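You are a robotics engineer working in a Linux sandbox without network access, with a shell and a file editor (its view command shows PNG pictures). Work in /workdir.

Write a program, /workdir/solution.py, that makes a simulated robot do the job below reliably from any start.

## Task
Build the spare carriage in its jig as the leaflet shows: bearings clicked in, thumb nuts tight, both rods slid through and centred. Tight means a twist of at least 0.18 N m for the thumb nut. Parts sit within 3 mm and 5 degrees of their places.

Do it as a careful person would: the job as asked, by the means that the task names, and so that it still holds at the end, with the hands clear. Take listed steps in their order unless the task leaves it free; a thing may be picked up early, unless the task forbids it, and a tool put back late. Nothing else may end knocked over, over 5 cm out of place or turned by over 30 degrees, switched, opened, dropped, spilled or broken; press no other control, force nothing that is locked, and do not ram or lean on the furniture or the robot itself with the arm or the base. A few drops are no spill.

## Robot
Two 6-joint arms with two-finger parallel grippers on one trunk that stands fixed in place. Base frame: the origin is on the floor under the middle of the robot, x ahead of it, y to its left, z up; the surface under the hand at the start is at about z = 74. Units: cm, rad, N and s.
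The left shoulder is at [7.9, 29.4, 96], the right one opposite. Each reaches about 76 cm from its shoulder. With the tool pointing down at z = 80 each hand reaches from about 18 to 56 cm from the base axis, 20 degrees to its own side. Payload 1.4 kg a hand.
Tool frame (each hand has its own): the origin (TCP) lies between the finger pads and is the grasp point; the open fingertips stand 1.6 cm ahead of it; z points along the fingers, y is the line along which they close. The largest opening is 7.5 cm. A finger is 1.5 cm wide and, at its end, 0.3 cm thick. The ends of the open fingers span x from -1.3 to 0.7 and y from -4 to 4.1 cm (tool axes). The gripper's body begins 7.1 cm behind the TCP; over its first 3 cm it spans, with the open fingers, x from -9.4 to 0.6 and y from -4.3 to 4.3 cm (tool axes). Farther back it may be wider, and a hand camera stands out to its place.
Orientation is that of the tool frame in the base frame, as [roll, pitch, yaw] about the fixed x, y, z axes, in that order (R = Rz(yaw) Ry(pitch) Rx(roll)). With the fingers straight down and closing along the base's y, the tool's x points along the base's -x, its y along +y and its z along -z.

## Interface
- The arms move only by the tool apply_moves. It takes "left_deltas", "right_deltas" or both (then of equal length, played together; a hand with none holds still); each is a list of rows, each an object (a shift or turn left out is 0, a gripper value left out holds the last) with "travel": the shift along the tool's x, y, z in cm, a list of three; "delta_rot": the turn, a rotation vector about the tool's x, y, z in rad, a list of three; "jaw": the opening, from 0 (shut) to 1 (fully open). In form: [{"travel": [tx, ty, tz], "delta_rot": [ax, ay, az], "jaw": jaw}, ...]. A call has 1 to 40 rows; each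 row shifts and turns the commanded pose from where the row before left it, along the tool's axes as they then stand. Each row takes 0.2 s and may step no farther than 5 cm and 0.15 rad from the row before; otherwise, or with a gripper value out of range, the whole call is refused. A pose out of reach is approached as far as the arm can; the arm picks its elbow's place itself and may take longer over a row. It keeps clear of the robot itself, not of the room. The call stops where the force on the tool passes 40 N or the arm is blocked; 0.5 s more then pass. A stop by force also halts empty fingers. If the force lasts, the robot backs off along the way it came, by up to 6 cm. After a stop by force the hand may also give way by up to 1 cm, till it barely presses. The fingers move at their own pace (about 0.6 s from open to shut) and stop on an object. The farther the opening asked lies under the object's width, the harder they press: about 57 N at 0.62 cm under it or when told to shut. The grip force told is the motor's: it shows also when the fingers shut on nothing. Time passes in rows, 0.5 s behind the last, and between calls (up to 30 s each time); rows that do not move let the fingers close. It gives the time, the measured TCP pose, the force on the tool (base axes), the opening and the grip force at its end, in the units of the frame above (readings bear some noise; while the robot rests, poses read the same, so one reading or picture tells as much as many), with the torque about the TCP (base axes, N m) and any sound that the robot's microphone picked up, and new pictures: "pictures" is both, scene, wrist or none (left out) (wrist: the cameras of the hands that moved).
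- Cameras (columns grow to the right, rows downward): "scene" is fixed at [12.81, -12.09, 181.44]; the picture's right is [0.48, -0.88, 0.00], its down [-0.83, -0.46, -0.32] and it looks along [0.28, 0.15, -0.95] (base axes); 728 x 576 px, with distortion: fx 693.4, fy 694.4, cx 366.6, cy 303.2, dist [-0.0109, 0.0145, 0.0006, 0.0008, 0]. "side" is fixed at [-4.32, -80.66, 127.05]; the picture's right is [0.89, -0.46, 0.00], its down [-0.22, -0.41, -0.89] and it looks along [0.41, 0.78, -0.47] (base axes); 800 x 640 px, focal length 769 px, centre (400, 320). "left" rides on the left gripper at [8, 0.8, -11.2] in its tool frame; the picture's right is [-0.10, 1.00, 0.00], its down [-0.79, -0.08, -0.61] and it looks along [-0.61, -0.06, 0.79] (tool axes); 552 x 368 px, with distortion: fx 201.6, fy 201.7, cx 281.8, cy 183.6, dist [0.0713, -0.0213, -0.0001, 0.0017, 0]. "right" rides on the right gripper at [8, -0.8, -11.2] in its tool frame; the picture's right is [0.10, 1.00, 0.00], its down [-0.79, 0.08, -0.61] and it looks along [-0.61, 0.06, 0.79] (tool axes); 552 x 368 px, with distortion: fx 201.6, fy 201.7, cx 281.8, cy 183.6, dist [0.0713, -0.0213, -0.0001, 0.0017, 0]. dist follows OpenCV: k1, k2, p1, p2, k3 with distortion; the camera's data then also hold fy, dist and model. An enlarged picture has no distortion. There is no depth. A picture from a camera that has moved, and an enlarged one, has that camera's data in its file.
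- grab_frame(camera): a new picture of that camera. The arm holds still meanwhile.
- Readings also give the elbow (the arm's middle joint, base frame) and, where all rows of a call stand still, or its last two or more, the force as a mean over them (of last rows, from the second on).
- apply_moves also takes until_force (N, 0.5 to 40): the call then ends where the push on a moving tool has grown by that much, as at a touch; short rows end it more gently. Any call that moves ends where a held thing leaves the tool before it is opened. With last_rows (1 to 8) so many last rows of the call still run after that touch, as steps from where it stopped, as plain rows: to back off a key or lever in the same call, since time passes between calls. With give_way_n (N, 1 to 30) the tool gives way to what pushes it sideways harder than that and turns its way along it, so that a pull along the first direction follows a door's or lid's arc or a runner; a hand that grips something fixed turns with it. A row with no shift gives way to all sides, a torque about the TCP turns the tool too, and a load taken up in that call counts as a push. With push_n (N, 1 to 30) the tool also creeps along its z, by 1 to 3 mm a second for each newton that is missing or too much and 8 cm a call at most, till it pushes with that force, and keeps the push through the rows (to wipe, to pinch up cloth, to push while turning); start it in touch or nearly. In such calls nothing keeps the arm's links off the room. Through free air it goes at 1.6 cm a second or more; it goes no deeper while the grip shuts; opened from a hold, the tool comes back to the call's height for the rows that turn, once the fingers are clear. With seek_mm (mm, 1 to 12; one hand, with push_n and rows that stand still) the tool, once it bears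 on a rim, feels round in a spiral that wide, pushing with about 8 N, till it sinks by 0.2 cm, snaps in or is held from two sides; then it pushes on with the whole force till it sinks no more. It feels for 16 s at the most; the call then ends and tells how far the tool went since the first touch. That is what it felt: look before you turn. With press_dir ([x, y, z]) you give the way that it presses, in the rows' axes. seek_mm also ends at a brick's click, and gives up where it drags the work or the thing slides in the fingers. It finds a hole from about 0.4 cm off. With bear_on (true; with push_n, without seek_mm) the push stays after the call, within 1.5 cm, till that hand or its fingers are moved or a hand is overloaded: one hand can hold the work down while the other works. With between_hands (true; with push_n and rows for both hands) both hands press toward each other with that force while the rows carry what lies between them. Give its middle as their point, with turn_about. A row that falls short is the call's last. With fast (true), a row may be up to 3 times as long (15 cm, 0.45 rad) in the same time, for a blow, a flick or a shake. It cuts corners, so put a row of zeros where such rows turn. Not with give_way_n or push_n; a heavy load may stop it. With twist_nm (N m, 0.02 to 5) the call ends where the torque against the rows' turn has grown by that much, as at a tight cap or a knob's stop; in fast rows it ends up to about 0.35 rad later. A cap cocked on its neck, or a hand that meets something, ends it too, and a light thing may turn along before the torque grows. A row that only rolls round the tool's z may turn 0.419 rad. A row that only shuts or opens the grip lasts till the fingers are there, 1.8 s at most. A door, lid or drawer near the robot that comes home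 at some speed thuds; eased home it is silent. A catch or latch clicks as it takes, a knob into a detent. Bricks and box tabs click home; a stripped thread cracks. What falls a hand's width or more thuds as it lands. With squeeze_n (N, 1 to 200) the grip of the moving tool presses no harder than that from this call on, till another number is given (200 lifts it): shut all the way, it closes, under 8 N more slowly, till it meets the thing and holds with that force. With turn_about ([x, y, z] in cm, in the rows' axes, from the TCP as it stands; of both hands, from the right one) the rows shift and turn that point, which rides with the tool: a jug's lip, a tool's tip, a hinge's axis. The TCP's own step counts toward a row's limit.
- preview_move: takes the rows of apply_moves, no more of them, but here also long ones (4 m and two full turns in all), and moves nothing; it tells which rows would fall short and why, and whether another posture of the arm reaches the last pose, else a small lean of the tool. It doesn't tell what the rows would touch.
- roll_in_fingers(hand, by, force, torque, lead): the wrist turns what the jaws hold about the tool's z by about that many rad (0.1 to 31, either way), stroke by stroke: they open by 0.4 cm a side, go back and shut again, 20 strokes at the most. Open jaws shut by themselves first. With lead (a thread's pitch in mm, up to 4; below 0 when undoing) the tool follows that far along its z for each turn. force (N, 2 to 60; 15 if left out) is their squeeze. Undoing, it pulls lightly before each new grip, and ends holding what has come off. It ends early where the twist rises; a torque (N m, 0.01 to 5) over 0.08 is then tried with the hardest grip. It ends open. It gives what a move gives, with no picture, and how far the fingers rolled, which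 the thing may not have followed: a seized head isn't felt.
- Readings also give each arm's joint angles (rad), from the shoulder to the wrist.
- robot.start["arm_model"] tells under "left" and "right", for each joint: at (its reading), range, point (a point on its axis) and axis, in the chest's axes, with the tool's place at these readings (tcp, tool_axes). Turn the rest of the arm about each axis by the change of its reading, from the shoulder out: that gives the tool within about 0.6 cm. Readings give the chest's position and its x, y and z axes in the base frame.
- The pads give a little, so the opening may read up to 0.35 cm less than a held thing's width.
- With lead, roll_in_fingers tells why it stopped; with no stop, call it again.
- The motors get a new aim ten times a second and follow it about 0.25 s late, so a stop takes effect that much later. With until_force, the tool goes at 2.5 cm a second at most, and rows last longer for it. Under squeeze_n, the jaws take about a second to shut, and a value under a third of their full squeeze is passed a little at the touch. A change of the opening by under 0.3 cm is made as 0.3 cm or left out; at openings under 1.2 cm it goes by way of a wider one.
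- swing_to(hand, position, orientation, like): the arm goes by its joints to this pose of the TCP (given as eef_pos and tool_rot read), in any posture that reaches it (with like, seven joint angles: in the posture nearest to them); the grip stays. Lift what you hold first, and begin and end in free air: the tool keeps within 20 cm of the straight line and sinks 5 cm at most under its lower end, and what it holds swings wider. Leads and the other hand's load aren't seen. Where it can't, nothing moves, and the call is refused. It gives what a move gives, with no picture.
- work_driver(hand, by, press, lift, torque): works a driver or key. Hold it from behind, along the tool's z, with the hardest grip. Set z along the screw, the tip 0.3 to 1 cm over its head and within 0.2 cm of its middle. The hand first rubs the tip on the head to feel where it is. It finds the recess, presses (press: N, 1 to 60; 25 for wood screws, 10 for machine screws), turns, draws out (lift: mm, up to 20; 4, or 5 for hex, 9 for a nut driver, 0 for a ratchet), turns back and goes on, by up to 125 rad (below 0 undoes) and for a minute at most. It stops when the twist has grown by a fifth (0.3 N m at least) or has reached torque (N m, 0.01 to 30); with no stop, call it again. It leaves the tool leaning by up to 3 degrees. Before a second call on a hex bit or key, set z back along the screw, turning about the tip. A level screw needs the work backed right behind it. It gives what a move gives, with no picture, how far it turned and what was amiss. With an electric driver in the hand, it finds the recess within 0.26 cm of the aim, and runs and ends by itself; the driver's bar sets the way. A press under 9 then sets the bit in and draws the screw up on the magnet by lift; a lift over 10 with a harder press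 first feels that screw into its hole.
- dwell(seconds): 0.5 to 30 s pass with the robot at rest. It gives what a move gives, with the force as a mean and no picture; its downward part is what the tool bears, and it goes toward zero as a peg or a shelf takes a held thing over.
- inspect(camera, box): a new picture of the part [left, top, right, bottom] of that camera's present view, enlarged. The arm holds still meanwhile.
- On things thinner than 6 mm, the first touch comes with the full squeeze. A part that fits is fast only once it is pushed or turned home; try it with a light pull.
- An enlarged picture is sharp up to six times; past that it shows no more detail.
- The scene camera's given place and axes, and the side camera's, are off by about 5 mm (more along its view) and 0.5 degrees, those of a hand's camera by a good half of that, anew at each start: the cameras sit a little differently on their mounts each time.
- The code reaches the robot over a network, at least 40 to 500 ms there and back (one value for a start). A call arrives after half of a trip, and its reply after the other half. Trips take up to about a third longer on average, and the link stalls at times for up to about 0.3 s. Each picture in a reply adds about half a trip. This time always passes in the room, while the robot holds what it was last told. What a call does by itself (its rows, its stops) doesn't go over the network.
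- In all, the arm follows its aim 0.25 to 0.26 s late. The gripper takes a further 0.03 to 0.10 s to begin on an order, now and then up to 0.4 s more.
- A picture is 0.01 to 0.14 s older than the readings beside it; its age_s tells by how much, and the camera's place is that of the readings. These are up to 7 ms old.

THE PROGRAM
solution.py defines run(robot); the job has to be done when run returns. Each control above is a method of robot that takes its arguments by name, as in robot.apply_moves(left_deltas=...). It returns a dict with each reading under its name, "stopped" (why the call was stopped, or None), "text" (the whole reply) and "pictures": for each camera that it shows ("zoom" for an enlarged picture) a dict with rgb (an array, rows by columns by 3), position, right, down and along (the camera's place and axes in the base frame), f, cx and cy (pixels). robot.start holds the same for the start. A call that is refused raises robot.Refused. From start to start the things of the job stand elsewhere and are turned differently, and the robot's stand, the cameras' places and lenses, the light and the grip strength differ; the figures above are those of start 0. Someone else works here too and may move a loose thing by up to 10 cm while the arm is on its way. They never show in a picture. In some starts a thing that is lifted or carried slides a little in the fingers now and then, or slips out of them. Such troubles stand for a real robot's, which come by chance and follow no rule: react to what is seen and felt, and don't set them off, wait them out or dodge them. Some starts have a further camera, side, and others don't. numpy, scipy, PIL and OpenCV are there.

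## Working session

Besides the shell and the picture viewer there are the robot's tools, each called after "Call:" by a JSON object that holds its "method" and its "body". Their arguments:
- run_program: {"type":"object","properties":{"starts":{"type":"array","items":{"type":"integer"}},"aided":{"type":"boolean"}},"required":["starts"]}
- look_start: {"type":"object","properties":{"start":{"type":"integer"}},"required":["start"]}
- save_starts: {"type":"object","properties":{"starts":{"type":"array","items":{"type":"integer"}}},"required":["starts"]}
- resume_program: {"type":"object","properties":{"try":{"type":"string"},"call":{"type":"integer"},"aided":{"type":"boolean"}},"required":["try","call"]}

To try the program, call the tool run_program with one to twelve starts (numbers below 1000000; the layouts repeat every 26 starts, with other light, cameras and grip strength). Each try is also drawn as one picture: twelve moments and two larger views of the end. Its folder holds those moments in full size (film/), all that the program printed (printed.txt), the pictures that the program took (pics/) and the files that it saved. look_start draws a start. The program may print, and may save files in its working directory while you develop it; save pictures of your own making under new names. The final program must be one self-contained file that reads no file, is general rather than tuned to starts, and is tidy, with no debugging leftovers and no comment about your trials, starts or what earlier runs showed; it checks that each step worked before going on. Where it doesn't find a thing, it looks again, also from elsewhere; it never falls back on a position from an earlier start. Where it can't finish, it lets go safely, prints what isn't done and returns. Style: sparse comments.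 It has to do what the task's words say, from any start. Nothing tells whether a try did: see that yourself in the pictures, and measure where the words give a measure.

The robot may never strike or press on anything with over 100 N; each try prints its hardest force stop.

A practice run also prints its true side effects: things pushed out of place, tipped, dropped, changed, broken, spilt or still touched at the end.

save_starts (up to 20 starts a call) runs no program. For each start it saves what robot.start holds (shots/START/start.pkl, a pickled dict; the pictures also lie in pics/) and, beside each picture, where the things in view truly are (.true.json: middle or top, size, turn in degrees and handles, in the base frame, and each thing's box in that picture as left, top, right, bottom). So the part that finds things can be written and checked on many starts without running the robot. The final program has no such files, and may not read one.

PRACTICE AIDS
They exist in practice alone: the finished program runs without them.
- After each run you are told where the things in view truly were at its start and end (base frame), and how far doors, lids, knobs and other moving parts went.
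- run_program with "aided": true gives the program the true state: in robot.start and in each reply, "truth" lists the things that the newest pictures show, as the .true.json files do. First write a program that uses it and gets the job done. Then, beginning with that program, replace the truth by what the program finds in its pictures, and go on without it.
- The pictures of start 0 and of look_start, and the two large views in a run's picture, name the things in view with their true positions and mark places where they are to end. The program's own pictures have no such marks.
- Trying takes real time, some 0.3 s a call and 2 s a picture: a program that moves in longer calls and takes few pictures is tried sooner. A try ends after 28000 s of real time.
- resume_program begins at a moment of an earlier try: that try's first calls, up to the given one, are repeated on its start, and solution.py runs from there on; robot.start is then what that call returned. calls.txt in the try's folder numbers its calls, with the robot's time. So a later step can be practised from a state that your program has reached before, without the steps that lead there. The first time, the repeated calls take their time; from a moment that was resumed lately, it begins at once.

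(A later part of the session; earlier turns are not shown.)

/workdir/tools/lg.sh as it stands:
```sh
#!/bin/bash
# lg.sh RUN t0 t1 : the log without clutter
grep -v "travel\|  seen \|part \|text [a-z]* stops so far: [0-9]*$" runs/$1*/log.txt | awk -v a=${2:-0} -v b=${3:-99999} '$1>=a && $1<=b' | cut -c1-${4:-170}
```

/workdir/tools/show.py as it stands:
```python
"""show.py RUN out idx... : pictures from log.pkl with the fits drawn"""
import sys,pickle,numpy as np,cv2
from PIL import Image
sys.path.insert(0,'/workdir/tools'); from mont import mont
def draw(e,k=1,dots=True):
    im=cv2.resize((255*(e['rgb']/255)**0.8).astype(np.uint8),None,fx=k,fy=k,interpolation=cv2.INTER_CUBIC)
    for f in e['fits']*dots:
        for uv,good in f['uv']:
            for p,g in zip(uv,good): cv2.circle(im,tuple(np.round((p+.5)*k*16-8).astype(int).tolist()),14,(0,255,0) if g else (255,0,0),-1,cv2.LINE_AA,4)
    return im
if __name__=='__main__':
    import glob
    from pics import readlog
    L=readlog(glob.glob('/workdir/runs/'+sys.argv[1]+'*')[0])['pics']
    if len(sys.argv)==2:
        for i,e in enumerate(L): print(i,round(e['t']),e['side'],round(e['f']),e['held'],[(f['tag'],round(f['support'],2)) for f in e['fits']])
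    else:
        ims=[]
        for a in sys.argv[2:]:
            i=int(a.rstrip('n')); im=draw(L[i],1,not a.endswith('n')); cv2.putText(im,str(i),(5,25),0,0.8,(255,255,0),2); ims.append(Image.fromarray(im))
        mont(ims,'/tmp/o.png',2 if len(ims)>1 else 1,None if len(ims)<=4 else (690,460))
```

```bash
cd /workdir && cat src/i_job.py
```

```text
# ---------------------------------------------------------------- building

# The leaflet's steps, in the carriage's axes.
STEPS = ([(BEARING, Pose(ALONG, clip)) for clip in CLIPS]
         + [(IDLER, Pose(p=[x, y, 1.0])) for x, y, _ in PINS]
         + [(SPACER, Pose(p=[x, y, 1.0])) for x, y, _ in STUDS]
         + [(COVER, Pose(p=[0, 0, 2.25]))]
         + [(NUT, Pose(p=[x, y, 3.15])) for x, y, _ in STUDS]
         + [(ROD, Pose(ALONG, [x, 0, 1.05])) for x in (4.2, -4.2)])
TIGHT = 0.38         # N m as read: the twist asked for, the wrist's friction and a margin
FIRM = 0.22          # N m as read: more than a running nut takes
FEED = vec(-12.6, -11.4, -10.2, -9.2, -8.3, -7.6)      # offsets of a rod on its way to the second bearing
AIMS = ((0.04, 0), (0.14, 0.04), (-0.08, 0.04), (0.08, -0.08), (0.12, 0.14))      # the hand outward and up, try by try
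ROD_IN = 6.6         # a rod so far from its seat is surely past the second bearing's mouth


def pressed(R):
    """The middle of a bearing under the shut fingertips; leaning ones bear on its top with their edge."""
    return vec(0.3 + 0.55 * ramp(math.acos(-R[2, 2]), 15 * RAD, 45 * RAD), 0, 2.26)


def offset(arm, line):
    """How far along a line the held rod's middle is."""
    return ((arm.pose() @ arm.hold).p - line.p) @ line.R[:, 2]


class Job(Fetcher):
    def aligned(self, arm, seat, play=0.04):
        """The tool's pose with the held thing at its seat, turned no more than that needs."""
        if arm.held.kind is not COVER:
            spin = twist(seat, arm.pose() @ arm.hold)[3:] @ seat.R[:, 2]
            seat = seat.turned(np.clip(spin, -play, play) * seat.R[:, 2])
        return seat @ arm.hold.inv()

    def register(self, arm, guide):
        """Measures the held thing and the carriage from where the hand stands; guide: the points that matter."""
        kind, held = arm.held.kind, (arm.pose() @ arm.hold)(arm.held.kind.points * 1.15)
        close = arm.look_at(guide if kind is ROD else np.vstack([held, guide]), kind.zoom)
        self.measure_held(arm, close)
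        self.anchor(arm, close)

    def line_up(self, arm, seat):
        """Brings the held thing just above its guide; gives the tool's pose with the thing seated."""
        entry = ENTRY[arm.held.kind]
        for _ in range(3):
            self.register(arm, footprint(seat.p + (entry - 1) * UP, 1.2, 0.6))
            tool = self.aligned(arm, seat)
            miss = arm.miss(tool.moved(entry * UP), arm.hold.p)
            note('line up', miss)  #DBG
            if norm(miss[:2]) < 0.35:
                break
            if miss[2] > -0.3:
                self.rise(arm, miss[2] + 1.2, 0.5)
            arm.move(tool.moved((entry + 1.2) * UP), 0.5)
        arm.move(tool.moved((entry + 0.5) * UP), 0.5)
        return tool

    def hover(self, arm, seat):
        entry = ENTRY[arm.held.kind]
        self.travel(arm, seat.moved((3.5 + max(entry, 1.6)) * UP) @ arm.hold.inv())
        self.sight(arm)
        self.measure_held(arm)
        arm.move(self.aligned(arm, seat).moved((entry + 1.6) * UP), 1.0)

    def lay_in(self, arm, seat):
        """Lowers a bearing onto its clip; where it stands on the clip's end, tries anew."""
        self.hover(arm, seat)
        for more in (True, True, False):
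            tool = self.line_up(arm, seat)
            arm.settle(tool.moved(0.9 * UP), arm.hold.p, 0.08)
            arm.move(tool.moved(0.45 * UP), 0.3, free=False)
            arm.settle(tool.moved(0.45 * UP), arm.hold.p, 0.12, 2)
            arm.move(tool, 0.3, free=False)
            miss = arm.miss(tool, arm.hold.p)
            note('on clip', miss)  #DBG
            if miss[2] > (-0.3 if more else -0.7) and norm(miss[:2]) < (0.25 if more else 0.6):
                return True
            arm.move(tool.moved(1.4 * UP), 0.5, free=False)
        self.rise(arm, 3, 1.0)
        if self.seen_at(arm, BEARING, seat, (0, 0.2)):
            self.things.append(Thing(BEARING, seat, 2))
        return False

    def feel_in(self, arm, mouth, point, way, along, span, depth):
        """Rubs a point of the held thing to and fro over its guide's mouth; tells whether it sinks in."""
        stops, lead, nut = [-arm.miss(mouth, point)], 0.15, arm.held.kind is NUT
        sign = math.copysign(1, stops[0] @ along)
        for aside in (0, 0, 0.1, -0.1, 0.2, -0.2, None):
            here, sinks, sign = stops[-1], np.array(stops) @ way, -sign
            note('  feel', aside, float(sinks[-1]), float(here @ along), float(here @ cross(way, along)), 'lead', float(lead), arm.reply[arm.side + '_ft_force'])  #DBG
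            if sinks[-1] > np.clip(sinks.min() + 0.8 * depth, 0.1 if nut else 0.7 * depth, depth):
                return norm(cross(here, way)) < {NUT: 0.47, COVER: 0.9}.get(arm.held.kind, 0.55)
            if aside is None:
                return nut and sinks[-1] > 0.1 and np.ptp(np.array(stops[-3:]) @ along) < 0.2
            goal = sign * (span + lead) * along + aside * cross(way, along) + sinks[-1] * way
            path = np.linspace(here, goal, 2 + int(norm(goal - here) / 0.12))[1:]
            arm.glide([arm.solve(mouth.moved(shift))[0] for shift in path], 3.0 * way, push=True)
            stops.append(-arm.miss(mouth, point))
            lead = np.clip(lead + 0.8 * (span - sign * stops[-1] @ along), 0, 0.6)

    def slip_on(self, arm, seat):
        """Lowers a bored thing over its pin or studs."""
        self.hover(arm, seat)
        kind, entry = arm.held.kind, ENTRY[arm.held.kind]
        out = unit((seat.p - (arm.camera().p if kind is COVER else arm.kin.base)) * (1, 1, 0))
        for yaw in (0, 0.015, -0.015):
            tool = self.line_up(arm, seat).turned(yaw * UP, seat.p)
            foot, mouth = arm.hold.p - arm.pose().R[2] * kind.half, tool.moved(entry * UP)
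            arm.settle(mouth.moved(0.3 * UP), foot, 0.05)
            note('lined', arm.miss(mouth.moved(0.3 * UP), foot))  #DBG
            arm.move(mouth.moved(-0.8 * UP), 0.25, free=False)
            sunk = self.feel_in(arm, mouth, foot, -UP, out, 0.28, 0.33)
            if sunk and kind is NUT:
                self.turn(arm, seat.p, -0.9)
                arm.press(-1.2 * UP, 2)
                return True
            if sunk:
                arm.move(Pose(arm.pose().R, vec(*arm.pose().p[:2], tool.p[2] + 0.1)), 0.5, free=False)
                miss = arm.miss(tool, foot)
                note('down', miss)  #DBG
                if miss[2] > -0.6 if kind is COVER else norm(miss[:2]) < 0.5:
                    return True
            arm.press(0 * UP, 2)
            arm.move(arm.pose().moved((1.2 + max(0, arm.miss(mouth, foot)[2] - 0.4)) * UP), 0.5, free=False)
        self.rise(arm, 3, 1.0)
        return False

    def thread(self, arm, seat):
        """Slides the held rod through the first bearing and into the second."""
        axis, tip = seat.R[:, 2], lambda: arm.hold(10 * UP)
        at = lambda depth: self.aligned(arm, seat).moved((depth - ENTRY[ROD]) * axis)
        self.travel(arm, seat.moved(-(ENTRY[ROD] + 3) * axis + 5 * UP) @ arm.hold.inv())
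        self.sight(arm)
        self.measure_held(arm)
        arm.move(arm.reachable(at(-3)), 1.0)
        for up in (0, 0, 0.2, -0.2, 0.4):
            for _ in range(3):
                arm.move(at(-1.4), 0.6)
                self.register(arm, footprint(seat.p - 5.3 * axis, 1.6))
                note('line up', arm.miss(at(-1.4), tip()), twist(arm.pose(), at(-1.4))[3:] * 57)  #DBG
                if norm(arm.miss(at(-1.4), tip())) < 0.5:
                    break
            mouth = at(0).moved(up * UP)
            arm.move(mouth.moved(-0.6 * axis), 0.4)
            arm.settle(mouth.moved(-0.5 * axis), tip(), 0.05)
            note('lined', up, arm.miss(mouth.moved(-0.5 * axis), tip()))  #DBG
            arm.move(mouth.moved(1.2 * axis), 0.3, free=False)
            if self.feel_in(arm, mouth, tip(), axis, UP, 0.3, 0.75) and self.feed(arm, seat):
                return True
            arm.press(0 * UP, 2)
            arm.move(arm.pose().moved((arm.miss(mouth, tip()) @ axis - 1.2) * axis), 0.5, free=False)
            if self.heard("pop"):
                break
        arm.move(arm.reachable(at(-3)), 0.6)
        self.rise(arm, 4, 1.0)
        return False

    def pivot(self, arm, line):
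        """Corrects the hand's place, and takes it that the held rod points through the first bearing."""
        self.anchor(arm)
        rod = arm.pose() @ arm.hold
        grip = rod(rod.inv()(arm.pose()(TIP)) * UP)
        arm.hold = arm.pose().inv() @ rod.turned(swing(rod.R[:, 2], unit(line(-3.6 * UP) - grip)), grip)

    def shove(self, arm, line, goal, lift=0.08, force=0, learn=False):
        """Moves the held rod along a line to this offset, with this much more force; tells whether it got near."""
        axis, start, tool = line.R[:, 2], offset(arm, line), self.aligned(arm, line, 0.08).moved(lift * UP)
        at = lambda share, spin: tool.moved((start + share * (goal - start)) * axis).turned(share * spin * axis, line.p)

        def bother(spin):
            """A joint that has to turn back makes the hand dip; a little spin about the rod can spare it that."""
            q, spare = arm.solve(at(1, spin))
            return ((q - arm.links()) * arm.way < -GRAIN) @ vec(1, 2, 2, 0.4, 0.4, 0.1) + 30 * abs(spin) + 5 * (spare < 0.15)

        spin = min(np.arange(-3, 4) * 0.007, key=bother)
        goals = [arm.solve(at(share ** 2 * (3 - 2 * share), spin))[0] for share in np.arange(1, 7) / 6]
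        drag, arm.calls, arm.load = arm.drag.copy(), 0, np.zeros(6)
        with contextlib.suppress(Setback):
            arm.glide(goals, force * axis if force else None, learn)
        short = abs(goal - offset(arm, line))
        note('fed', float(offset(arm, line)), 'to', float(goal), 'spin %.3f' % spin, 'force %.1f' % force, -arm.miss(self.aligned(arm, line, 1).moved(offset(arm, line) * axis), TIP), np.round(arm.aim - arm.q, 3).tolist(), arm.reply[arm.side + '_ft_force'], arm.reply[arm.side + '_moment'], arm.heard)  #DBG
        if short > 0.5:
            arm.drag = drag
        return short < 0.5

    def nudge(self, arm, line, goal):
        """Works a sticking rod on to this offset by force; aiming far ahead would cant and jam it."""
        force = 1
        while force < 7 and offset(arm, line) < goal and not self.heard("pop"):
            before = offset(arm, line)
            self.shove(arm, line, before + 0.3, force=force)
            force = force + 1 if offset(arm, line) < before + 0.2 else 1
        return offset(arm, line) >= goal

    def advance(self, arm, line):
        for goal in FEED[FEED > offset(arm, line) + 0.4]:
            if not (self.shove(arm, line, goal, learn=True) or self.nudge(arm, line, goal - 0.3)):
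                return False
            if goal in FEED[[2, 4]]:
                self.pivot(arm, line)
        return self.nudge(arm, line, -ROD_IN) and not self.heard("pop")

    def feed(self, arm, line):
        """Slides the held rod on into the second bearing; where it sticks, draws back and aims anew, and at last draws it out."""
        drag, outward = arm.drag.copy(), unit((line.p - self.jig.p) * (1, 1, 0))
        self.pivot(arm, line)
        for again, (aside, up) in enumerate(AIMS):
            aim = line.turned(cross(aside * outward + up * UP, line.R[:, 2]) / 6.3, line(-3.6 * UP))
            if again:
                for back in (0.4, 0.8):
                    self.shove(arm, aim, max(offset(arm, line) - back, FEED[0] - 1), 0.11)
                self.anchor(arm)
            through = self.advance(arm, aim)
            if through or self.heard("pop"):
                break
        if through:
            self.shove(arm, line, max(-ROD_SHORT, offset(arm, line) + 0.15), 0.05)
        else:
            for goal in np.r_[offset(arm, line), FEED[FEED < offset(arm, line) - 0.4][::-1]]:
                self.shove(arm, line, goal - 0.6, learn=True)
        arm.drag = drag
        arm.press(0 * UP, 2)
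        return through

    def bring(self, kind, place):
        """Fetches a thing, puts it on its guide and lets go; gives it, or None if it didn't go on."""
        arm, seat = self.fetch(kind, place)
        if not arm:
            return self.lodged(kind, place)
        checkpoint(self, 'held', arm=arm.side, seat=seat)  #DBG
        if not {BEARING: self.lay_in, ROD: self.thread}.get(kind, self.slip_on)(arm, seat):
            if kind is not COVER:
                self.set_down(arm, place)
            return None
        return self.let_go(arm)

    def lose(self, thing):
        """Forgets a thing that isn't where it was put, and looks for it close by."""
        self.things.remove(thing)
        self.look_around(self.busy, thing.pose.p, 8)

    def check(self, thing, place):
        """Looks whether a thing has slid down to its seat."""
        for enough in (0.6, 0.5, 0.42):
            self.sight(self.busy)
            seen = self.seen_at(self.busy, thing.kind, place, (0, 0.5, 1.0), enough)
            if seen and seen.p[2] < place.p[2] + 0.4:
                return True
            self.rise(self.busy, 1.5)
        if seen:
            thing.pose = seen
        else:
            self.lose(thing)
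        return False

    def pressings(self, bearing, place):
        """Unlike ways to set the shut fingertips on a bearing, the best first."""
        room, choices, ways = self.room(bearing), [], []
        for arm, yaw, tilt in itertools.product(self.arms, (0, -15, 15, -30, 30), TILTS[TILTS > 0]):
            R = self.jig.R @ tool_axes(yaw * RAD, tilt)
            tool = Pose(R, place.p - R @ pressed(R))
            ease = room.ease(arm, tool, (0.0,), lift=2.5)
            if ease is not None:
                far = norm(place.p - arm.kin.base)
                choices.append((ease - 0.5 * tilt - 0.01 * abs(yaw) - 0.5 * (arm is not self.busy) - 0.2 * max(0, far - 54), arm, tool))
        for _, arm, tool in sorted(choices, key=lambda c: -c[0]):
            if all(arm is not other or tool.gap(pose)[1] > 0.4 for other, pose in ways):
                ways.append((arm, tool))
        return ways

    def press_home(self, arm, tool):
        """Presses ever harder till a snap is heard; tells whether the fingertips met anything."""
        point, met = pressed(tool.R), True
        note('click', arm.side, math.degrees(math.acos(-tool.R[2, 2])), float(norm(tool(point) - arm.kin.base)))  #DBG
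        self.travel(arm, tool.moved(3.5 * UP), 0.0)
        self.sight(arm)
        arm.move(tool.moved(0.8 * UP))
        arm.settle(tool.moved(0.7 * UP), point, 0.1, 3)
        arm.move(tool.moved(0.1 * UP), 0.3, free=False)
        with contextlib.suppress(Setback):
            for force in (6, 14, 16, 18, 20, 22, 24, 26):
                arm.press(arm.easiest(force), 3)
                note('press', force, arm.heard, arm.miss(tool, point), arm.reply[arm.side + '_ft_force'], arm.aim - arm.q)  #DBG
                met = arm.miss(tool, point)[2] < 0.7 + 0.045 * force
                if self.heard("snap") or not met:
                    break
        arm.press(0 * UP, 3)
        self.rise(arm, 4)
        return met

    def click(self, bearing, place):
        """Presses home a bearing that lies level on its clip."""
        for arm, tool in (5 * self.pressings(bearing, place)[:3])[:5]:
            seen = self.seen_at(self.busy, BEARING, place, (0, 0.4))
            bearing.pose = seen or place
            if self.heard("snap") or seen and (abs(seen.R[2, 2]) > 0.075 or norm((seen.p - place.p)[:2]) > 0.4):
                break
            met = self.press_home(arm, tool)
            if self.heard("snap"):
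                break
            if not met and not self.seen_at(arm, BEARING, place, (0, 0.4), 0.5):
                self.lose(bearing)
                break
        return self.heard("snap")

    def reseat(self, place):
        """Puts a rod's bearings home again, as many as were heard to leave their clips."""
        out = sum(arm.heard.count("pop") for arm in self.arms)
        self.listen()
        bearings = [t for t in self.things if t.kind is BEARING and t.mounted and norm(t.pose.p - place.p) < 5]
        for way, bearing in itertools.product((0, 1, 2), bearings):
            for arm, tool in self.pressings(bearing, bearing.pose)[way:way + 1] if out and bearing in self.things else []:
                self.listen()
                if not self.press_home(arm, tool) and not self.seen_at(arm, BEARING, bearing.pose, (0, 0.4), 0.5):
                    self.lose(bearing)
                    self.mount(BEARING, bearing.pose)
                out -= self.heard("snap")
        if out:
            print("A bearing was heard to leave its clip; it has been pressed down again, but did not click.")

    def turning(self, room, arm, centres):
        """The tilt and the range of headings that give the longest clockwise stroke on a nut."""
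        out = centres[0] - arm.kin.base
        headings, choices = math.atan2(out[1], out[0]) + np.arange(100, -101, -10) * RAD, []
        for tilt in np.arange(0, 46, 5) * RAD:
            free = [all(room.ease(arm, nut_grip(c, heading, tilt), (3.6,), 0.25, 2, 1.3) is not None for c in centres)
                    for heading in headings]
            runs, n = ndimage.label(free)
            for k in range(n):
                span = headings[runs == k + 1]
                choices.append((span[0] - span[-1] - 1.5 * tilt, arm, tilt, span[0], span[-1]))
        return best(choices)

    def turn(self, arm, centre, angle):
        """Turns the gripped nut about its stud, bearing down on it all the while; tells whether it then resists."""
        start, resists = arm.pose(), True
        with contextlib.suppress(Setback):
            arm.glide(arm.arc(start, angle, centre), -5.0 * UP, push=True)
            resists = arm.reply[arm.side + "_moment"][2] > FIRM
        note('turn', float(angle), resists, 'did', twist(start, arm.pose())[3:], 'at', arm.pose()(start.inv()(centre)) - centre, arm.reply[arm.side + '_moment'], float(arm.width))  #DBG
        return resists

    def tighten(self, arm, centre):
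        """Turns the gripped nut on in small steps; tells whether it then bears the full twist."""
        start, twists = arm.pose(), []
        for step in range(1, 15):
            with contextlib.suppress(Setback):
                arm.glide([arm.solve(start.turned(-0.04 * step * UP, centre))[0]], -3.0 * UP, push=True)
            twists.append(arm.reply[arm.side + "_moment"][2])
            if np.sum(np.array(twists) > TIGHT) == 3 or step > 4 and max(twists) < FIRM + 0.04:
                break
        note('tighten', np.array(twists))  #DBG
        return np.sum(np.array(twists) > TIGHT) >= 2

    def close_on(self, arm, tool):
        for _ in range(3):
            if arm.pose().gap(tool)[0] > 0.6:
                arm.move(tool, 0.5)
            arm.settle(tool, TIP, 0.15, 2)
            if norm(arm.miss(tool, TIP)) < 0.3:
                break
            arm.resume()
        arm.shut(45)
        note('regrip', arm.miss(tool, TIP), float(arm.width))  #DBG

    def screw_down(self, nut, place):
        """Runs a nut down its stud, stroke by stroke, and tightens it."""
        room = self.room(nut, *self.loose(CARRIAGE))
        plans = [self.turning(room, a, [place.p, place.p + 0.6 * UP]) for a in self.arms]
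        if not any(plans):
            raise Stuck("the nut can't be turned")
        _, arm, tilt, first, last = best([(p[0] + 0.4 * (p[1] is self.busy), *p[1:]) for p in plans if p])
        note('strokes', arm.side, math.degrees(tilt), math.degrees(first), math.degrees(last))  #DBG
        height, near, misses = min(nut.pose.p[2] - place.p[2], 0.7), False, 0
        self.travel(arm, nut_grip(place.p, first, tilt).moved(4 * UP), 3.8)
        self.sight(arm)
        arm.move(nut_grip(place.p, first, tilt).moved(2 * UP))
        for _ in range(math.ceil(75 / (first - last))):
            seen = self.seen_at(arm, NUT, place, (height, height + 0.3, height - 0.3))
            height = np.clip(seen.p[2] - place.p[2] if seen else height - 0.02 * (first - last), 0, 1.2)
            nut.pose = place.moved(height * UP)
            self.close_on(arm, nut_grip(nut.pose.p, first, tilt))
            misses = misses + 1 if arm.width < 2 else 0
            tight = not misses and near and self.tighten(arm, nut.pose.p)
            heading = lambda: (first + last) / 2 + twist(nut_grip(nut.pose.p, (first + last) / 2, tilt), arm.pose())[5]
            if not misses and not tight:
                near = self.turn(arm, nut.pose.p, last - heading()) or height < 0.15
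            arm.press(-1.2 * UP, 2)
            arm.open(3.8)
            if tight or misses > (1 if seen else 0):
                self.rise(arm, 4, 1.0)
                if not tight and not seen:
                    self.lose(nut)
                return tight
            now = heading()
            arm.glide(arm.arc(nut_grip(nut.pose.p, now, tilt), first - now, nut.pose.p))
        raise Stuck("a nut does not get tight")

    def slide_home(self, arm, line):
        """Slides the gripped rod to the middle: by long steps while it runs, by force where it sticks."""
        lag, force = 0.1, 0
        for _ in range(24):
            rest = -offset(arm, line)
            if abs(rest) < 0.07 or force > 5:
                break
            step = math.copysign(min(abs(rest) + lag, 0.3 if force else 1.3), rest)
            self.shove(arm, line, step - rest, -0.05, math.copysign(force, rest))
            made = (offset(arm, line) + rest) * np.sign(step)
            lag = np.clip(abs(step) - made, 0, 1) if made < abs(rest) else 0.7 * lag
            force = force + 1 if made < 0.2 and abs(rest) > 0.8 else 0

    def shift_rod(self, rod, place):
        """Takes a rod in the bearings by one end and slides it to the middle."""
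        room, choices, stroke = self.room(rod), [], place.p - rod.pose.p
        for arm, grip in itertools.product(self.arms, rod_grips(rod, (5, 20, 35), (18.4,))):
            eases = []
            for share in np.linspace(0, 1, 2 + int(norm(stroke) / 1.5)):
                eases.append(room.ease(arm, grip.tool.moved(share * stroke), (2.2, 0.8), lift=2.5))
                if eases[-1] is None:
                    break
            else:
                choices.append((min(eases) - 0.3 * grip.cost + 0.5 * (arm is self.busy), arm, grip.tool))
        if not choices:
            raise Stuck("a rod's end can't be reached")
        _, arm, tool = best(choices)
        note('shift', arm.side, tool.R[:, 2], stroke)  #DBG
        self.travel(arm, tool.moved(3.5 * UP), 2.2)
        self.sight(arm)
        arm.move(tool.moved(1.8 * UP))
        arm.settle(tool.moved(1.7 * UP), TIP, 0.12, 3)
        arm.move(tool, 0.5, free=False)
        self.sight(arm)
        arm.settle(tool, TIP, 0.12, 3)
        note('at grip', arm.miss(tool, TIP))  #DBG
        arm.shut(30)
        note('shut', float(arm.width))  #DBG
        if arm.width > 0.4:
            line = Pose(about(place.R[:, 2] * np.sign(place.R[:, 2] @ (rod.pose.p - tool.p))), place.p)
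            arm.held, arm.gripped, arm.hold = rod, arm.width, arm.pose().inv() @ Pose(line.R, rod.pose.p)
            self.slide_home(arm, line)
            arm.press(0 * UP, 2)
            self.let_go(arm, 1.0)
        self.rise(arm, 4, 1.0)

    def rod_ends(self, arm, pose, span):
        """How far those ends of a rod in the bearings that are seen clearly lie from this pose."""
        shifts = []
        for end in (-1, 1):
            pic = arm.look_at(footprint(pose(10 * end * UP), span + 0.6))
            others = [pic.hand, (STAND + self.assembly(), pic.pose.inv() @ self.jig)]
            shift, clearness = rod_end([pic], pic.pose.inv() @ pose, others, end, span)
            note('  end', end, span, float(shift), float(clearness))  #DBG
            shifts += [shift] * bool(clearness > 32 / span ** 2 and abs(shift) < span - 0.1)
        return shifts

    def rod_offset(self, place, guess):
        """How far along its axis a rod in the bearings is seen from centred, or None."""
        arm, looks = self.busy, 0
        for tilt, height in ((15, 6.5), (25, 9), (35, 7), (20, 7.5), (10, 10), (45, 9), (5, 8), (30, 11)):
            view = arm.reachable(Pose(self.jig.R @ tool_axes(0, tilt * RAD), place.p + height * UP))
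            if arm.solve(view)[1] > 0.05:
                self.travel(arm, view, 0.0)
                self.sight(arm)
                looks += 1
                shifts = self.rod_ends(arm, place @ Pose(p=guess * UP), 2.0)
                if len(shifts) == 2 and np.ptp(shifts) < 0.5 or len(shifts) == 1 and looks > 2:
                    return guess + np.mean(shifts)
                if not shifts:
                    guess += np.mean(self.rod_ends(arm, place @ Pose(p=guess * UP), 8.0) or [-guess])
        return None

    def centre(self, rod, place):
        """Slides a rod through its bearings till both ends stand out alike."""
        believed = lambda: (rod.pose.p - place.p) @ place.R[:, 2]
        off = believed()
        for _ in range(5):
            rod.pose = place @ Pose(p=off * UP)
            self.reseat(place)
            self.shift_rod(rod, place)
            self.reseat(place)
            off = self.rod_offset(place, believed())
            note('offset', off)  #DBG
            if off is None:
                self.things.remove(rod)
                return False
            if abs(off) < 0.16:
                break
        if abs(off) > 0.3:
            raise Stuck("a rod could not be centred")
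        return True

    def mount(self, kind, place):
        finish, thing = {BEARING: self.click, NUT: self.screw_down, ROD: self.centre}.get(kind, self.check), None
        stopped = False
        self.listen()
        for _ in range(10):
            try:
                if stopped:
                    stopped = False
                    self.recover()
                if kind is ROD and not any(arm.held for arm in self.arms):
                    self.reseat(place)
                thing = thing or self.bring(kind, place)
                if thing:
                    self.rise(self.busy, 4, 1.0)
                    checkpoint(self, 'let go', thing=thing)  #DBG
                    if finish(thing, place):
                        thing.pose, thing.mounted = place, True
                        return
                    note('NOT DONE', kind.name)  #DBG
                thing = None
            except Setback as setback:
                note('SETBACK', str(setback))  #DBG
                stopped = True
        raise Stuck("the " + kind.name + " could not be put in")

    def build(self):
        self.survey()
        for kind, pose in STEPS:
            self.mount(kind, self.jig @ pose)
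        self.park(self.busy)

    def give_up(self):
        """Sets down what a hand holds, and takes the hands away."""
        if self.busy:
            self.recover()
            if self.busy.held:
                self.set_down(self.busy, self.jig)
            self.park(self.busy)


def run(robot):
    job = Job(robot)
    try:
        job.build()
    except (Stuck, Setback, robot.Refused) as trouble:
        lacking = ", ".join(f"{job.lacking(kind)} x {kind.name}" for kind in COUNTS if job.lacking(kind))
        print(f"Stopped: {trouble}. Not in place: {lacking or 'nothing'}.")
        with contextlib.suppress(Stuck, Setback, robot.Refused):
            job.give_up()
```

```bash
cd /workdir && tools/lg.sh 031_start10412 1130 1330 210
```

```text
  1143 c657 plan nut [ 33.91 -10.05  74.65] [-0.  0.  1.] right margin 1.00 merit 2.67 z [ 0.26  0.22 -0.94] y [-0.64  0.77  0.  ]
  1147 c660 measure nut 0.96 102 [0.07 0.13 0.04] [-0.01 -0.01  1.  ]
  1151 c663 at grip [ 0.08 -0.03 -0.03]
  1153 c664 shut 2.49 of 2.60
  1155 c666 held nut 0.95 84 1 [ 0.05  0.01  0.02  0.12 -0.6   0.33] w 2.49
  1155 c666 CHECKPOINT held call 666
  1160 c668 sight right doubt 0.04 sup 0.87 1107 [-0.06  0.1  -0.02  0.44 -0.56  0.09]
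  1160 c669 held nut 0.95 83 1 [-0.01  0.    0.01  0.05 -0.09  0.23] w 2.49
  1163 c671 held nut 0.96 83 1 [ 0.01  0.   -0.01 -0.19 -0.17  0.32] w 2.49
  1163 c672 register [0.82] 1645 [-0.06  0.04 -0.08  0.19  0.01 -0.17]
  1163 c672 line up [-0.03  0.06 -1.28]
  1170 c677 lined [-0.09 -0.05 -0.03]
  1172 c678   feel 0 -0.01 0.12 -0.01 lead 0.15 [3.0, 0.6, 8.3]
  1174 c679   feel 0 0.18 0.02 -0.01 lead 0.39 [11.2, 4.9, 3.4]
  1176 c680   feel 0.10 -0.01 0.30 -0.02 lead 0.37 [-12.3, -4.0, 3.1]
  1178 c681   feel -0.10 0.17 0.03 0.02 lead 0.60 [12.4, 5.3, 3.2]
  1181 c682   feel 0.20 -0.02 0.36 -0.02 lead 0.54 [-13.6, -6.0, 3.4]
  1184 c683   feel -0.20 0.16 0.02 0.04 lead 0.60 [11.8, 5.8, 3.2]
  1186 c684   feel None -0.03 0.38 -0.00 lead 0.52 [-12.8, -5.8, 3.7]
  1190 c687 held nut 0.92 83 1 [ 0.01 -0.01 -0.02  0.41  0.17  0.19] w 2.49
  1190 c688 register [0.71] 1797 [ 0.28  0.1   0.18  0.08 -0.18  0.26]
  1190 c688 line up [ 0.49  0.22 -0.19]
  1195 c692 held nut 0.86 84 1 [-0.01  0.    0.01  0.    0.02  0.41] w 2.49
  1195 c693 register [0.34 0.82] 1570 [-0.32 -0.16 -0.29 -0.08  0.15 -0.09]
  1195 c693 line up [-0.15 -0.14 -0.33]
  1200 c696 lined [-0.    0.02  0.05]
  1202 c697   feel 0 0.37 -0.03 0.01 lead 0.15 [-1.0, -0.6, 5.6]
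  1205 c698 turn -0.90 False did [-0.   0.  -0.9] at [ 0.06 -0.04 -0.07] [0.26, -0.29, 0.09] 2.49
  1209 c701 CHECKPOINT let go call 701
  1209 c701 strokes right 30.00 92.00 -38.00
  1215 c703 sight right doubt 0.05 sup 0.87 1004 [-0.33  0.09  0.06  0.2   0.02  0.12]
  1217 c705 seen at nut [0.96 0.96 0.31] 103 [-0.02 -0.12  0.66  0.68 -0.22 -0.91]
  1221 c707 regrip [0.35 0.04 0.53] 2.49
  1226 c708 turn -2.27 False did [-0.03 -0.01 -2.27] at [-0.37 -0.49  0.14] [0.26, -0.07, 0.06] 2.49
  1234 c712 seen at nut [0.09 0.24 0.93] 101 [-0.24 -0.23  0.41  0.76  0.15  0.65]
  1252 c725 regrip [-0.4  -0.24 -0.97] 0.00
  1256 c729 seen at nut [0.27 0.14 0.19] 98 [-0.18 -0.03  0.31  1.83  2.71  0.35]
  1274 c742 regrip [-0.63 -0.35 -0.99] 0.00
  1279 c746 glimpse 0.84 977 [-0.09  0.21  0.1 ]
  1279 c746 NOT DONE nut
```

```bash
cd /workdir && tools/lg.sh 031_start10400 1270 1520 210
```

```text
  1270 c895 tighten [0.08 0.1  0.11 0.11 0.11]
  1276 c896 turn -3.30 False did [-0.04 -0.02  2.99] at [ 0.6   0.56 -0.15] [-0.11, -0.06, 0.11] 2.44
  1286 c900 seen at nut [0.12 0.06 0.21] 98 [ 0.03 -0.01 -0.41  0.34  1.25 -0.11]
  1287 c901 regrip [-0.28 -0.26 -0.2 ] 2.46
  1292 c906 tighten [0.08 0.09 0.08 0.06 0.08]
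  1299 c907 turn -3.31 False did [-0.04 -0.    2.98] at [ 0.62  0.55 -0.24] [-0.27, 0.03, 0.11] 2.46
  1309 c912 seen at nut [0.12 0.08 0.24] 68 [ 0.05  0.01 -0.49 -0.82 -0.03 -0.23]
  1313 c915 regrip [-0.31 -0.27  0.06] 2.46
  1318 c920 tighten [0.09 0.11 0.08 0.09 0.12]
  1324 c921 turn -3.30 False did [-0.04 -0.01  2.99] at [ 0.78  0.2  -0.09] [-0.2, -0.19, 0.09] 2.45
  1334 c925 seen at nut [0.12 0.07 0.23] 57 [ 0.09  0.02 -0.45 -1.72  1.04 -0.09]
  1336 c926 regrip [-0.28 -0.27  0.02] 2.42
  1341 c931 tighten [0.08 0.07 0.06 0.09 0.07]
  1347 c932 turn -3.31 True did [-0.04 -0.04  3.02] at [0.56 0.95 0.05] [0.03, -0.11, 0.48] 2.41
  1358 c937 seen at nut [0.06 0.06 0.27] 62 [ 0.09  0.04 -0.55  0.04  0.41  0.54]
  1360 c939    text right stopped in row 1 (right hand): the held thing left the tool; the commanded pose is now the measured one
  1360 c940 SETBACK stopped in row 1 (right hand): the held thing left the tool; the commanded pose is now the measured one
  1368 c944 CHECKPOINT let go call 944
  1368 c944 strokes right 10.00 130.26 -69.74
  1370 c946 sight right doubt 0.04 sup 0.21 821 [ 0.27  0.22  0.02  0.09 -0.18 -0.35]
  1372 c948 seen at nut [0.11 0.07 0.06] 105 [ 0.04  0.   -0.    0.26 -0.35  0.09]
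  1375 c950 regrip [-0.44 -0.26  0.12] 2.46
  1380 c951    text right stopped in row 20 (right hand): the held thing left the tool; the commanded pose is now the measured one
  1380 c952 turn -3.49 True did [-0.06  0.04 -2.28] at [-1.46  0.48 -0.18] [0.01, -0.12, -0.02] 0.00
  1389 c956 seen at nut [0.06 0.06 0.13] 97 [ 0.07  0.02 -0.36 -0.22 -0.61  0.34]
  1391 c958 regrip [-0.29 -0.15 -0.04] 2.46
  1393 c959    text right stopped in row 2 (right hand): the held thing left the tool; the commanded pose is now the measured one
  1398 c964 tighten [-0.02  0.09  0.07  0.09  0.08]
  1404 c965 turn -3.30 False did [-0.02  0.02  2.98] at [ 0.68 -0.74  0.04] [-0.07, -0.15, 0.05] 0.00
  1414 c969 seen at nut [0.09 0.07 0.27] 62 [ 0.05 -0.01 -0.6  -0.3   1.52 -0.27]
  1417 c971 regrip [-0.53 -0.17 -0.33] 0.00
  1421 c975 glimpse 0.19 796 [-0.34 -0.05 -0.11]
  1421 c975 NOT DONE nut
  1421 c975 plan nut [29.45 25.92 75.03] [-0.23 -0.22  0.95] right margin 1.00 merit 2.64 z [ 0.51  0.48 -0.72] y [-0.69  0.73  0.  ]
  1428 c977 plan nut [29.09 25.79 75.31] [0. 0. 1.] right margin 1.00 merit 3.00 z [ 0.41  0.49 -0.77] y [-0.77  0.64  0.  ]
  1432 c980 measure nut 1.00 103 [ 0.07 -0.08  0.05] [-0.   -0.02  1.  ]
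  1438 c986 at grip [ 0.07 -0.    0.04]
  1440 c987 shut 0.00 of 2.60
  1444 c989 plan nut [29.16 25.7  75.36] [ 0. -0.  1.] left margin 1.00 merit 3.07 z [ 0.32 -0.27 -0.91] y [0.64 0.77 0.  ]
  1458 c994 plan nut [30.07 26.78 74.65] [0. 0. 1.] left margin 1.00 merit 2.57 z [ 0.32 -0.27 -0.91] y [0.64 0.77 0.  ]
  1461 c997 measure nut 0.93 106 [ 0.04 -0.02 -0.14] [-0.01  0.    1.  ]
  1464 c999 at grip [-0.05 -0.    0.02]
  1466 c1000 shut 2.49 of 2.60
  1468 c1002 held nut 0.94 95 1 [ 0.01  0.    0.   -0.11 -0.55 -0.37] w 2.49
  1468 c1002 CHECKPOINT held call 1002
  1473 c1004 sight left doubt 0.04 sup 0.74 1024 [ 0.06 -0.01  0.05  0.1  -0.73 -0.24]
  1473 c1005 held nut 0.90 96 1 [-0.    0.    0.   -0.34 -0.04 -0.25] w 2.49
  1475 c1007 held nut 0.90 93 1 [-0.   -0.01  0.01  0.07  0.28 -0.42] w 2.49
  1475 c1008 register [0.73] 1279 [ 0.08 -0.   -0.14 -0.08 -0.32 -0.07]
  1475 c1008 line up [ 0.05 -0.02 -1.78]
  1479 c1011 lined [-0.04  0.02 -0.05]
  1481 c1012   feel 0 -0.33 0.10 -0.01 lead 0.15 [3.6, -3.3, 8.7]
  1483 c1013   feel 0 -0.26 0.03 -0.01 lead 0.40 [9.8, -7.9, 3.6]
  1485 c1014   feel 0.10 -0.38 0.13 -0.01 lead 0.52 [-11.0, 10.5, 4.1]
  1487 c1015   feel -0.10 -0.28 0.02 0.01 lead 0.60 [11.2, -7.2, 2.7]
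  1490 c1016   feel 0.20 -0.36 0.08 -0.03 lead 0.60 [-12.5, 9.7, 3.5]
  1492 c1017   feel -0.20 -0.29 -0.01 0.06 lead 0.60 [9.8, -7.3, 3.2]
  1494 c1018   feel None -0.37 0.06 -0.07 lead 0.60 [-11.4, 9.6, 3.6]
  1497 c1021 held nut 0.85 97 1 [ 0.03  0.   -0.04 -0.05 -0.2  -0.2 ] w 2.49
  1497 c1022 register [0.77] 1262 [ 0.08 -0.14  0.15 -0.1  -0.32 -0.04]
  1497 c1022 line up [-0.04 -0.11 -1.2 ]
  1503 c1027 lined [-0.03  0.04  0.08]
  1505 c1028   feel 0 -0.12 0.04 0.04 lead 0.15 [0.1, 0.7, 7.1]
  1506 c1029   feel 0 -0.15 0.01 0.02 lead 0.38 [7.2, -7.7, 2.0]
  1508 c1030   feel 0.10 -0.23 0.09 0.02 lead 0.53 [-11.9, 10.1, 4.1]
  1511 c1031   feel -0.10 -0.17 0.01 0.07 lead 0.60 [9.2, -7.4, 2.8]
  1513 c1032   feel 0.20 -0.22 0.03 -0.00 lead 0.60 [-11.8, 9.3, 4.6]
  1516 c1033   feel -0.20 -0.18 -0.08 0.07 lead 0.60 [10.5, -7.5, 1.8]
  1518 c1034   feel None -0.24 -0.05 -0.03 lead 0.60 [-13.3, 9.6, 4.5]
```

```bash
cd /workdir && tools/lg.sh 031_start10400 1060 1272 190; python3 tools/show.py 031_start10400 | awk '$2>1080 && $2<1300' | head -40
```

```text
  1062 c800 CHECKPOINT let go call 800
  1062 c801 sight right doubt 0.03 sup 0.87 646 [-0.48 -0.27 -0.33  0.02  0.12 -0.45]
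  1062 c802 seen at cover [0.89 0.87 0.68] 54 [-0.01  0.09 -0.06  0.6  -0.24  0.04]
  1062 c802 CHECKPOINT nut call 802
  1062 c802 plan nut [63.84 18.92 75.1 ] [0.39 0.   0.92] left margin None merit 2.96 z [ 0.57  0.   -0.82] y [-0.  1.  0.]
  1078 c806 plan nut [65.84 18.47 74.65] [-0.  0.  1.] left margin 1.00 merit 2.52 z [ 0.64  0.   -0.77] y [0. 1. 0.]
  1081 c809 measure nut 0.96 107 [-0.04 -0.05 -0.07] [-0.01  0.    1.  ]
  1086 c813 at grip [ 0.08 -0.02  0.02]
  1088 c814 shut 2.48 of 2.60
  1090 c816 held nut 0.94 88 1 [-0.03  0.02  0.06  0.17 -1.43  0.1 ] w 2.48
  1090 c816 CHECKPOINT held call 816
  1094 c818 sight left doubt 0.04 sup 0.82 834 [ 0.09 -0.04  0.    0.07  0.27 -0.2 ]
  1094 c819 held nut 0.88 85 1 [-0.01 -0.01  0.02  0.05  0.34  0.13] w 2.48
  1096 c821 held nut 0.97 86 1 [ 0.    0.   -0.    0.3   0.03  0.06] w 2.48
  1096 c822 register [0.75] 1653 [ 0.06  0.06  0.04 -0.05 -0.17 -0.  ]
  1096 c822 line up [ 0.18 -0.05 -1.26]
  1100 c825 lined [-0.   -0.01  0.06]
  1102 c826   feel 0 0.09 0.03 -0.01 lead 0.15 [-1.2, 0.6, 4.8]
  1103 c827   feel 0 0.54 -0.22 0.04 lead 0.19 [8.7, -8.2, -1.1]
  1106 c828 turn -0.90 False did [-0.01 -0.   -0.9 ] at [-0.15 -0.16 -0.05] [0.03, -0.04, 0.09] 2.48
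  1111 c831 CHECKPOINT let go call 831
  1111 c831 strokes right 10.00 130.26 -69.74
  1128 c836 sight right doubt 0.04 sup 0.23 802 [ 0.1   0.09 -0.12 -0.08  0.58  0.15]
  1130 c838 seen at nut [0.08 0.06 0.1 ] 106 [-0.02  0.01  0.61 -0.35 -0.34  0.01]
  1133 c840 regrip [-0.52 -0.28 -0.05] 2.42
  1140 c841 turn -3.49 False did [-0.04 -0.02  2.8 ] at [ 0.64  0.46 -0.23] [-0.16, 0.0, 0.12] 2.42
  1148 c845 seen at nut [0.11 0.07 0.05] 113 [-0.01 -0.04  0.43 -0.25 -1.16 -0.44]
  1151 c847 regrip [-0.53 -0.31  0.03] 2.46
  1158 c848 turn -3.49 False did [-0.05 -0.02  2.8 ] at [ 0.72  0.52 -0.13] [-0.19, -0.02, 0.11] 2.48
  1167 c852 seen at nut [0.11 0.07 0.07] 114 [ 0.04 -0.01  0.31 -0.89 -1.19 -0.03]
  1170 c854 regrip [-0.51 -0.27  0.14] 2.46
  1176 c855 turn -3.49 False did [-0.05 -0.02  2.79] at [ 0.85  0.19 -0.04] [-0.23, -0.02, 0.12] 2.46
  1186 c860 seen at nut [0.22 0.1  0.12] 108 [ 0.16  0.14  0.34 -0.81  0.62 -0.06]
  1188 c861 regrip [-0.16 -0.32  0.  ] 2.41
  1195 c862 turn -3.50 False did [-0.03 -0.02  2.78] at [ 0.6   0.09 -0.19] [-0.18, 0.03, 0.08] 2.41
  1204 c866 seen at nut [0.11 0.11 0.1 ] 114 [ 0.07 -0.01  0.24  0.05  0.54 -0.06]
  1206 c868 regrip [-0.42 -0.27 -0.11] 2.46
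  1213 c869 turn -3.51 False did [-0.03 -0.01  2.78] at [ 0.76  0.13 -0.17] [-0.24, -0.04, 0.07] 2.45
  1223 c873 seen at nut [0.1  0.08 0.12] 114 [-0.01  0.02  0.09 -1.2  -0.21  0.01]
  1226 c876 regrip [-0.37 -0.16  0.05] 2.48
  1233 c877 turn -3.49 False did [-0.03 -0.    2.79] at [ 0.68  0.09 -0.14] [-0.23, -0.03, 0.11] 2.46
  1243 c881 seen at nut [0.19 0.08 0.12] 115 [ 0.15  0.16  0.08 -1.54  0.53 -0.03]
  1245 c883 regrip [-0.4  -0.2  -0.09] 2.44
  1252 c884 turn -3.51 False did [-0.03 -0.01  2.78] at [ 0.7   0.15 -0.18] [-0.18, -0.11, 0.09] 2.42
  1263 c889 seen at nut [0.19 0.08 0.16] 108 [ 0.16  0.16  0.09 -0.61  0.23  0.57]
  1264 c890 regrip [-0.18 -0.27 -0.17] 2.46
  1270 c895 tighten [0.08 0.1  0.11 0.11 0.11]
241 1081 left 674 None [('measure', 0.96)]
242 1090 left 674 nut [('held', 0.94)]
243 1094 left 325 nut [('sight', 0.82)]
244 1094 left 671 nut [('held', 0.88)]
245 1096 left 674 nut [('held', 0.97), ('reg', 0.75)]
246 1096 left 490 nut [('reg', 0.75)]
247 1128 right 371 None [('sight', 0.23)]
248 1130 right 671 None [('seated', 0.08)]
249 1148 right 674 None [('seated', 0.11)]
250 1167 right 674 None [('seated', 0.11)]
251 1186 right 670 None [('seated', 0.22)]
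252 1204 right 674 None [('seated', 0.11)]
253 1223 right 674 None [('seated', 0.1)]
254 1243 right 674 None [('seated', 0.19)]
255 1263 right 674 None [('seated', 0.19)]
256 1286 right 674 None [('seated', 0.21)]
```

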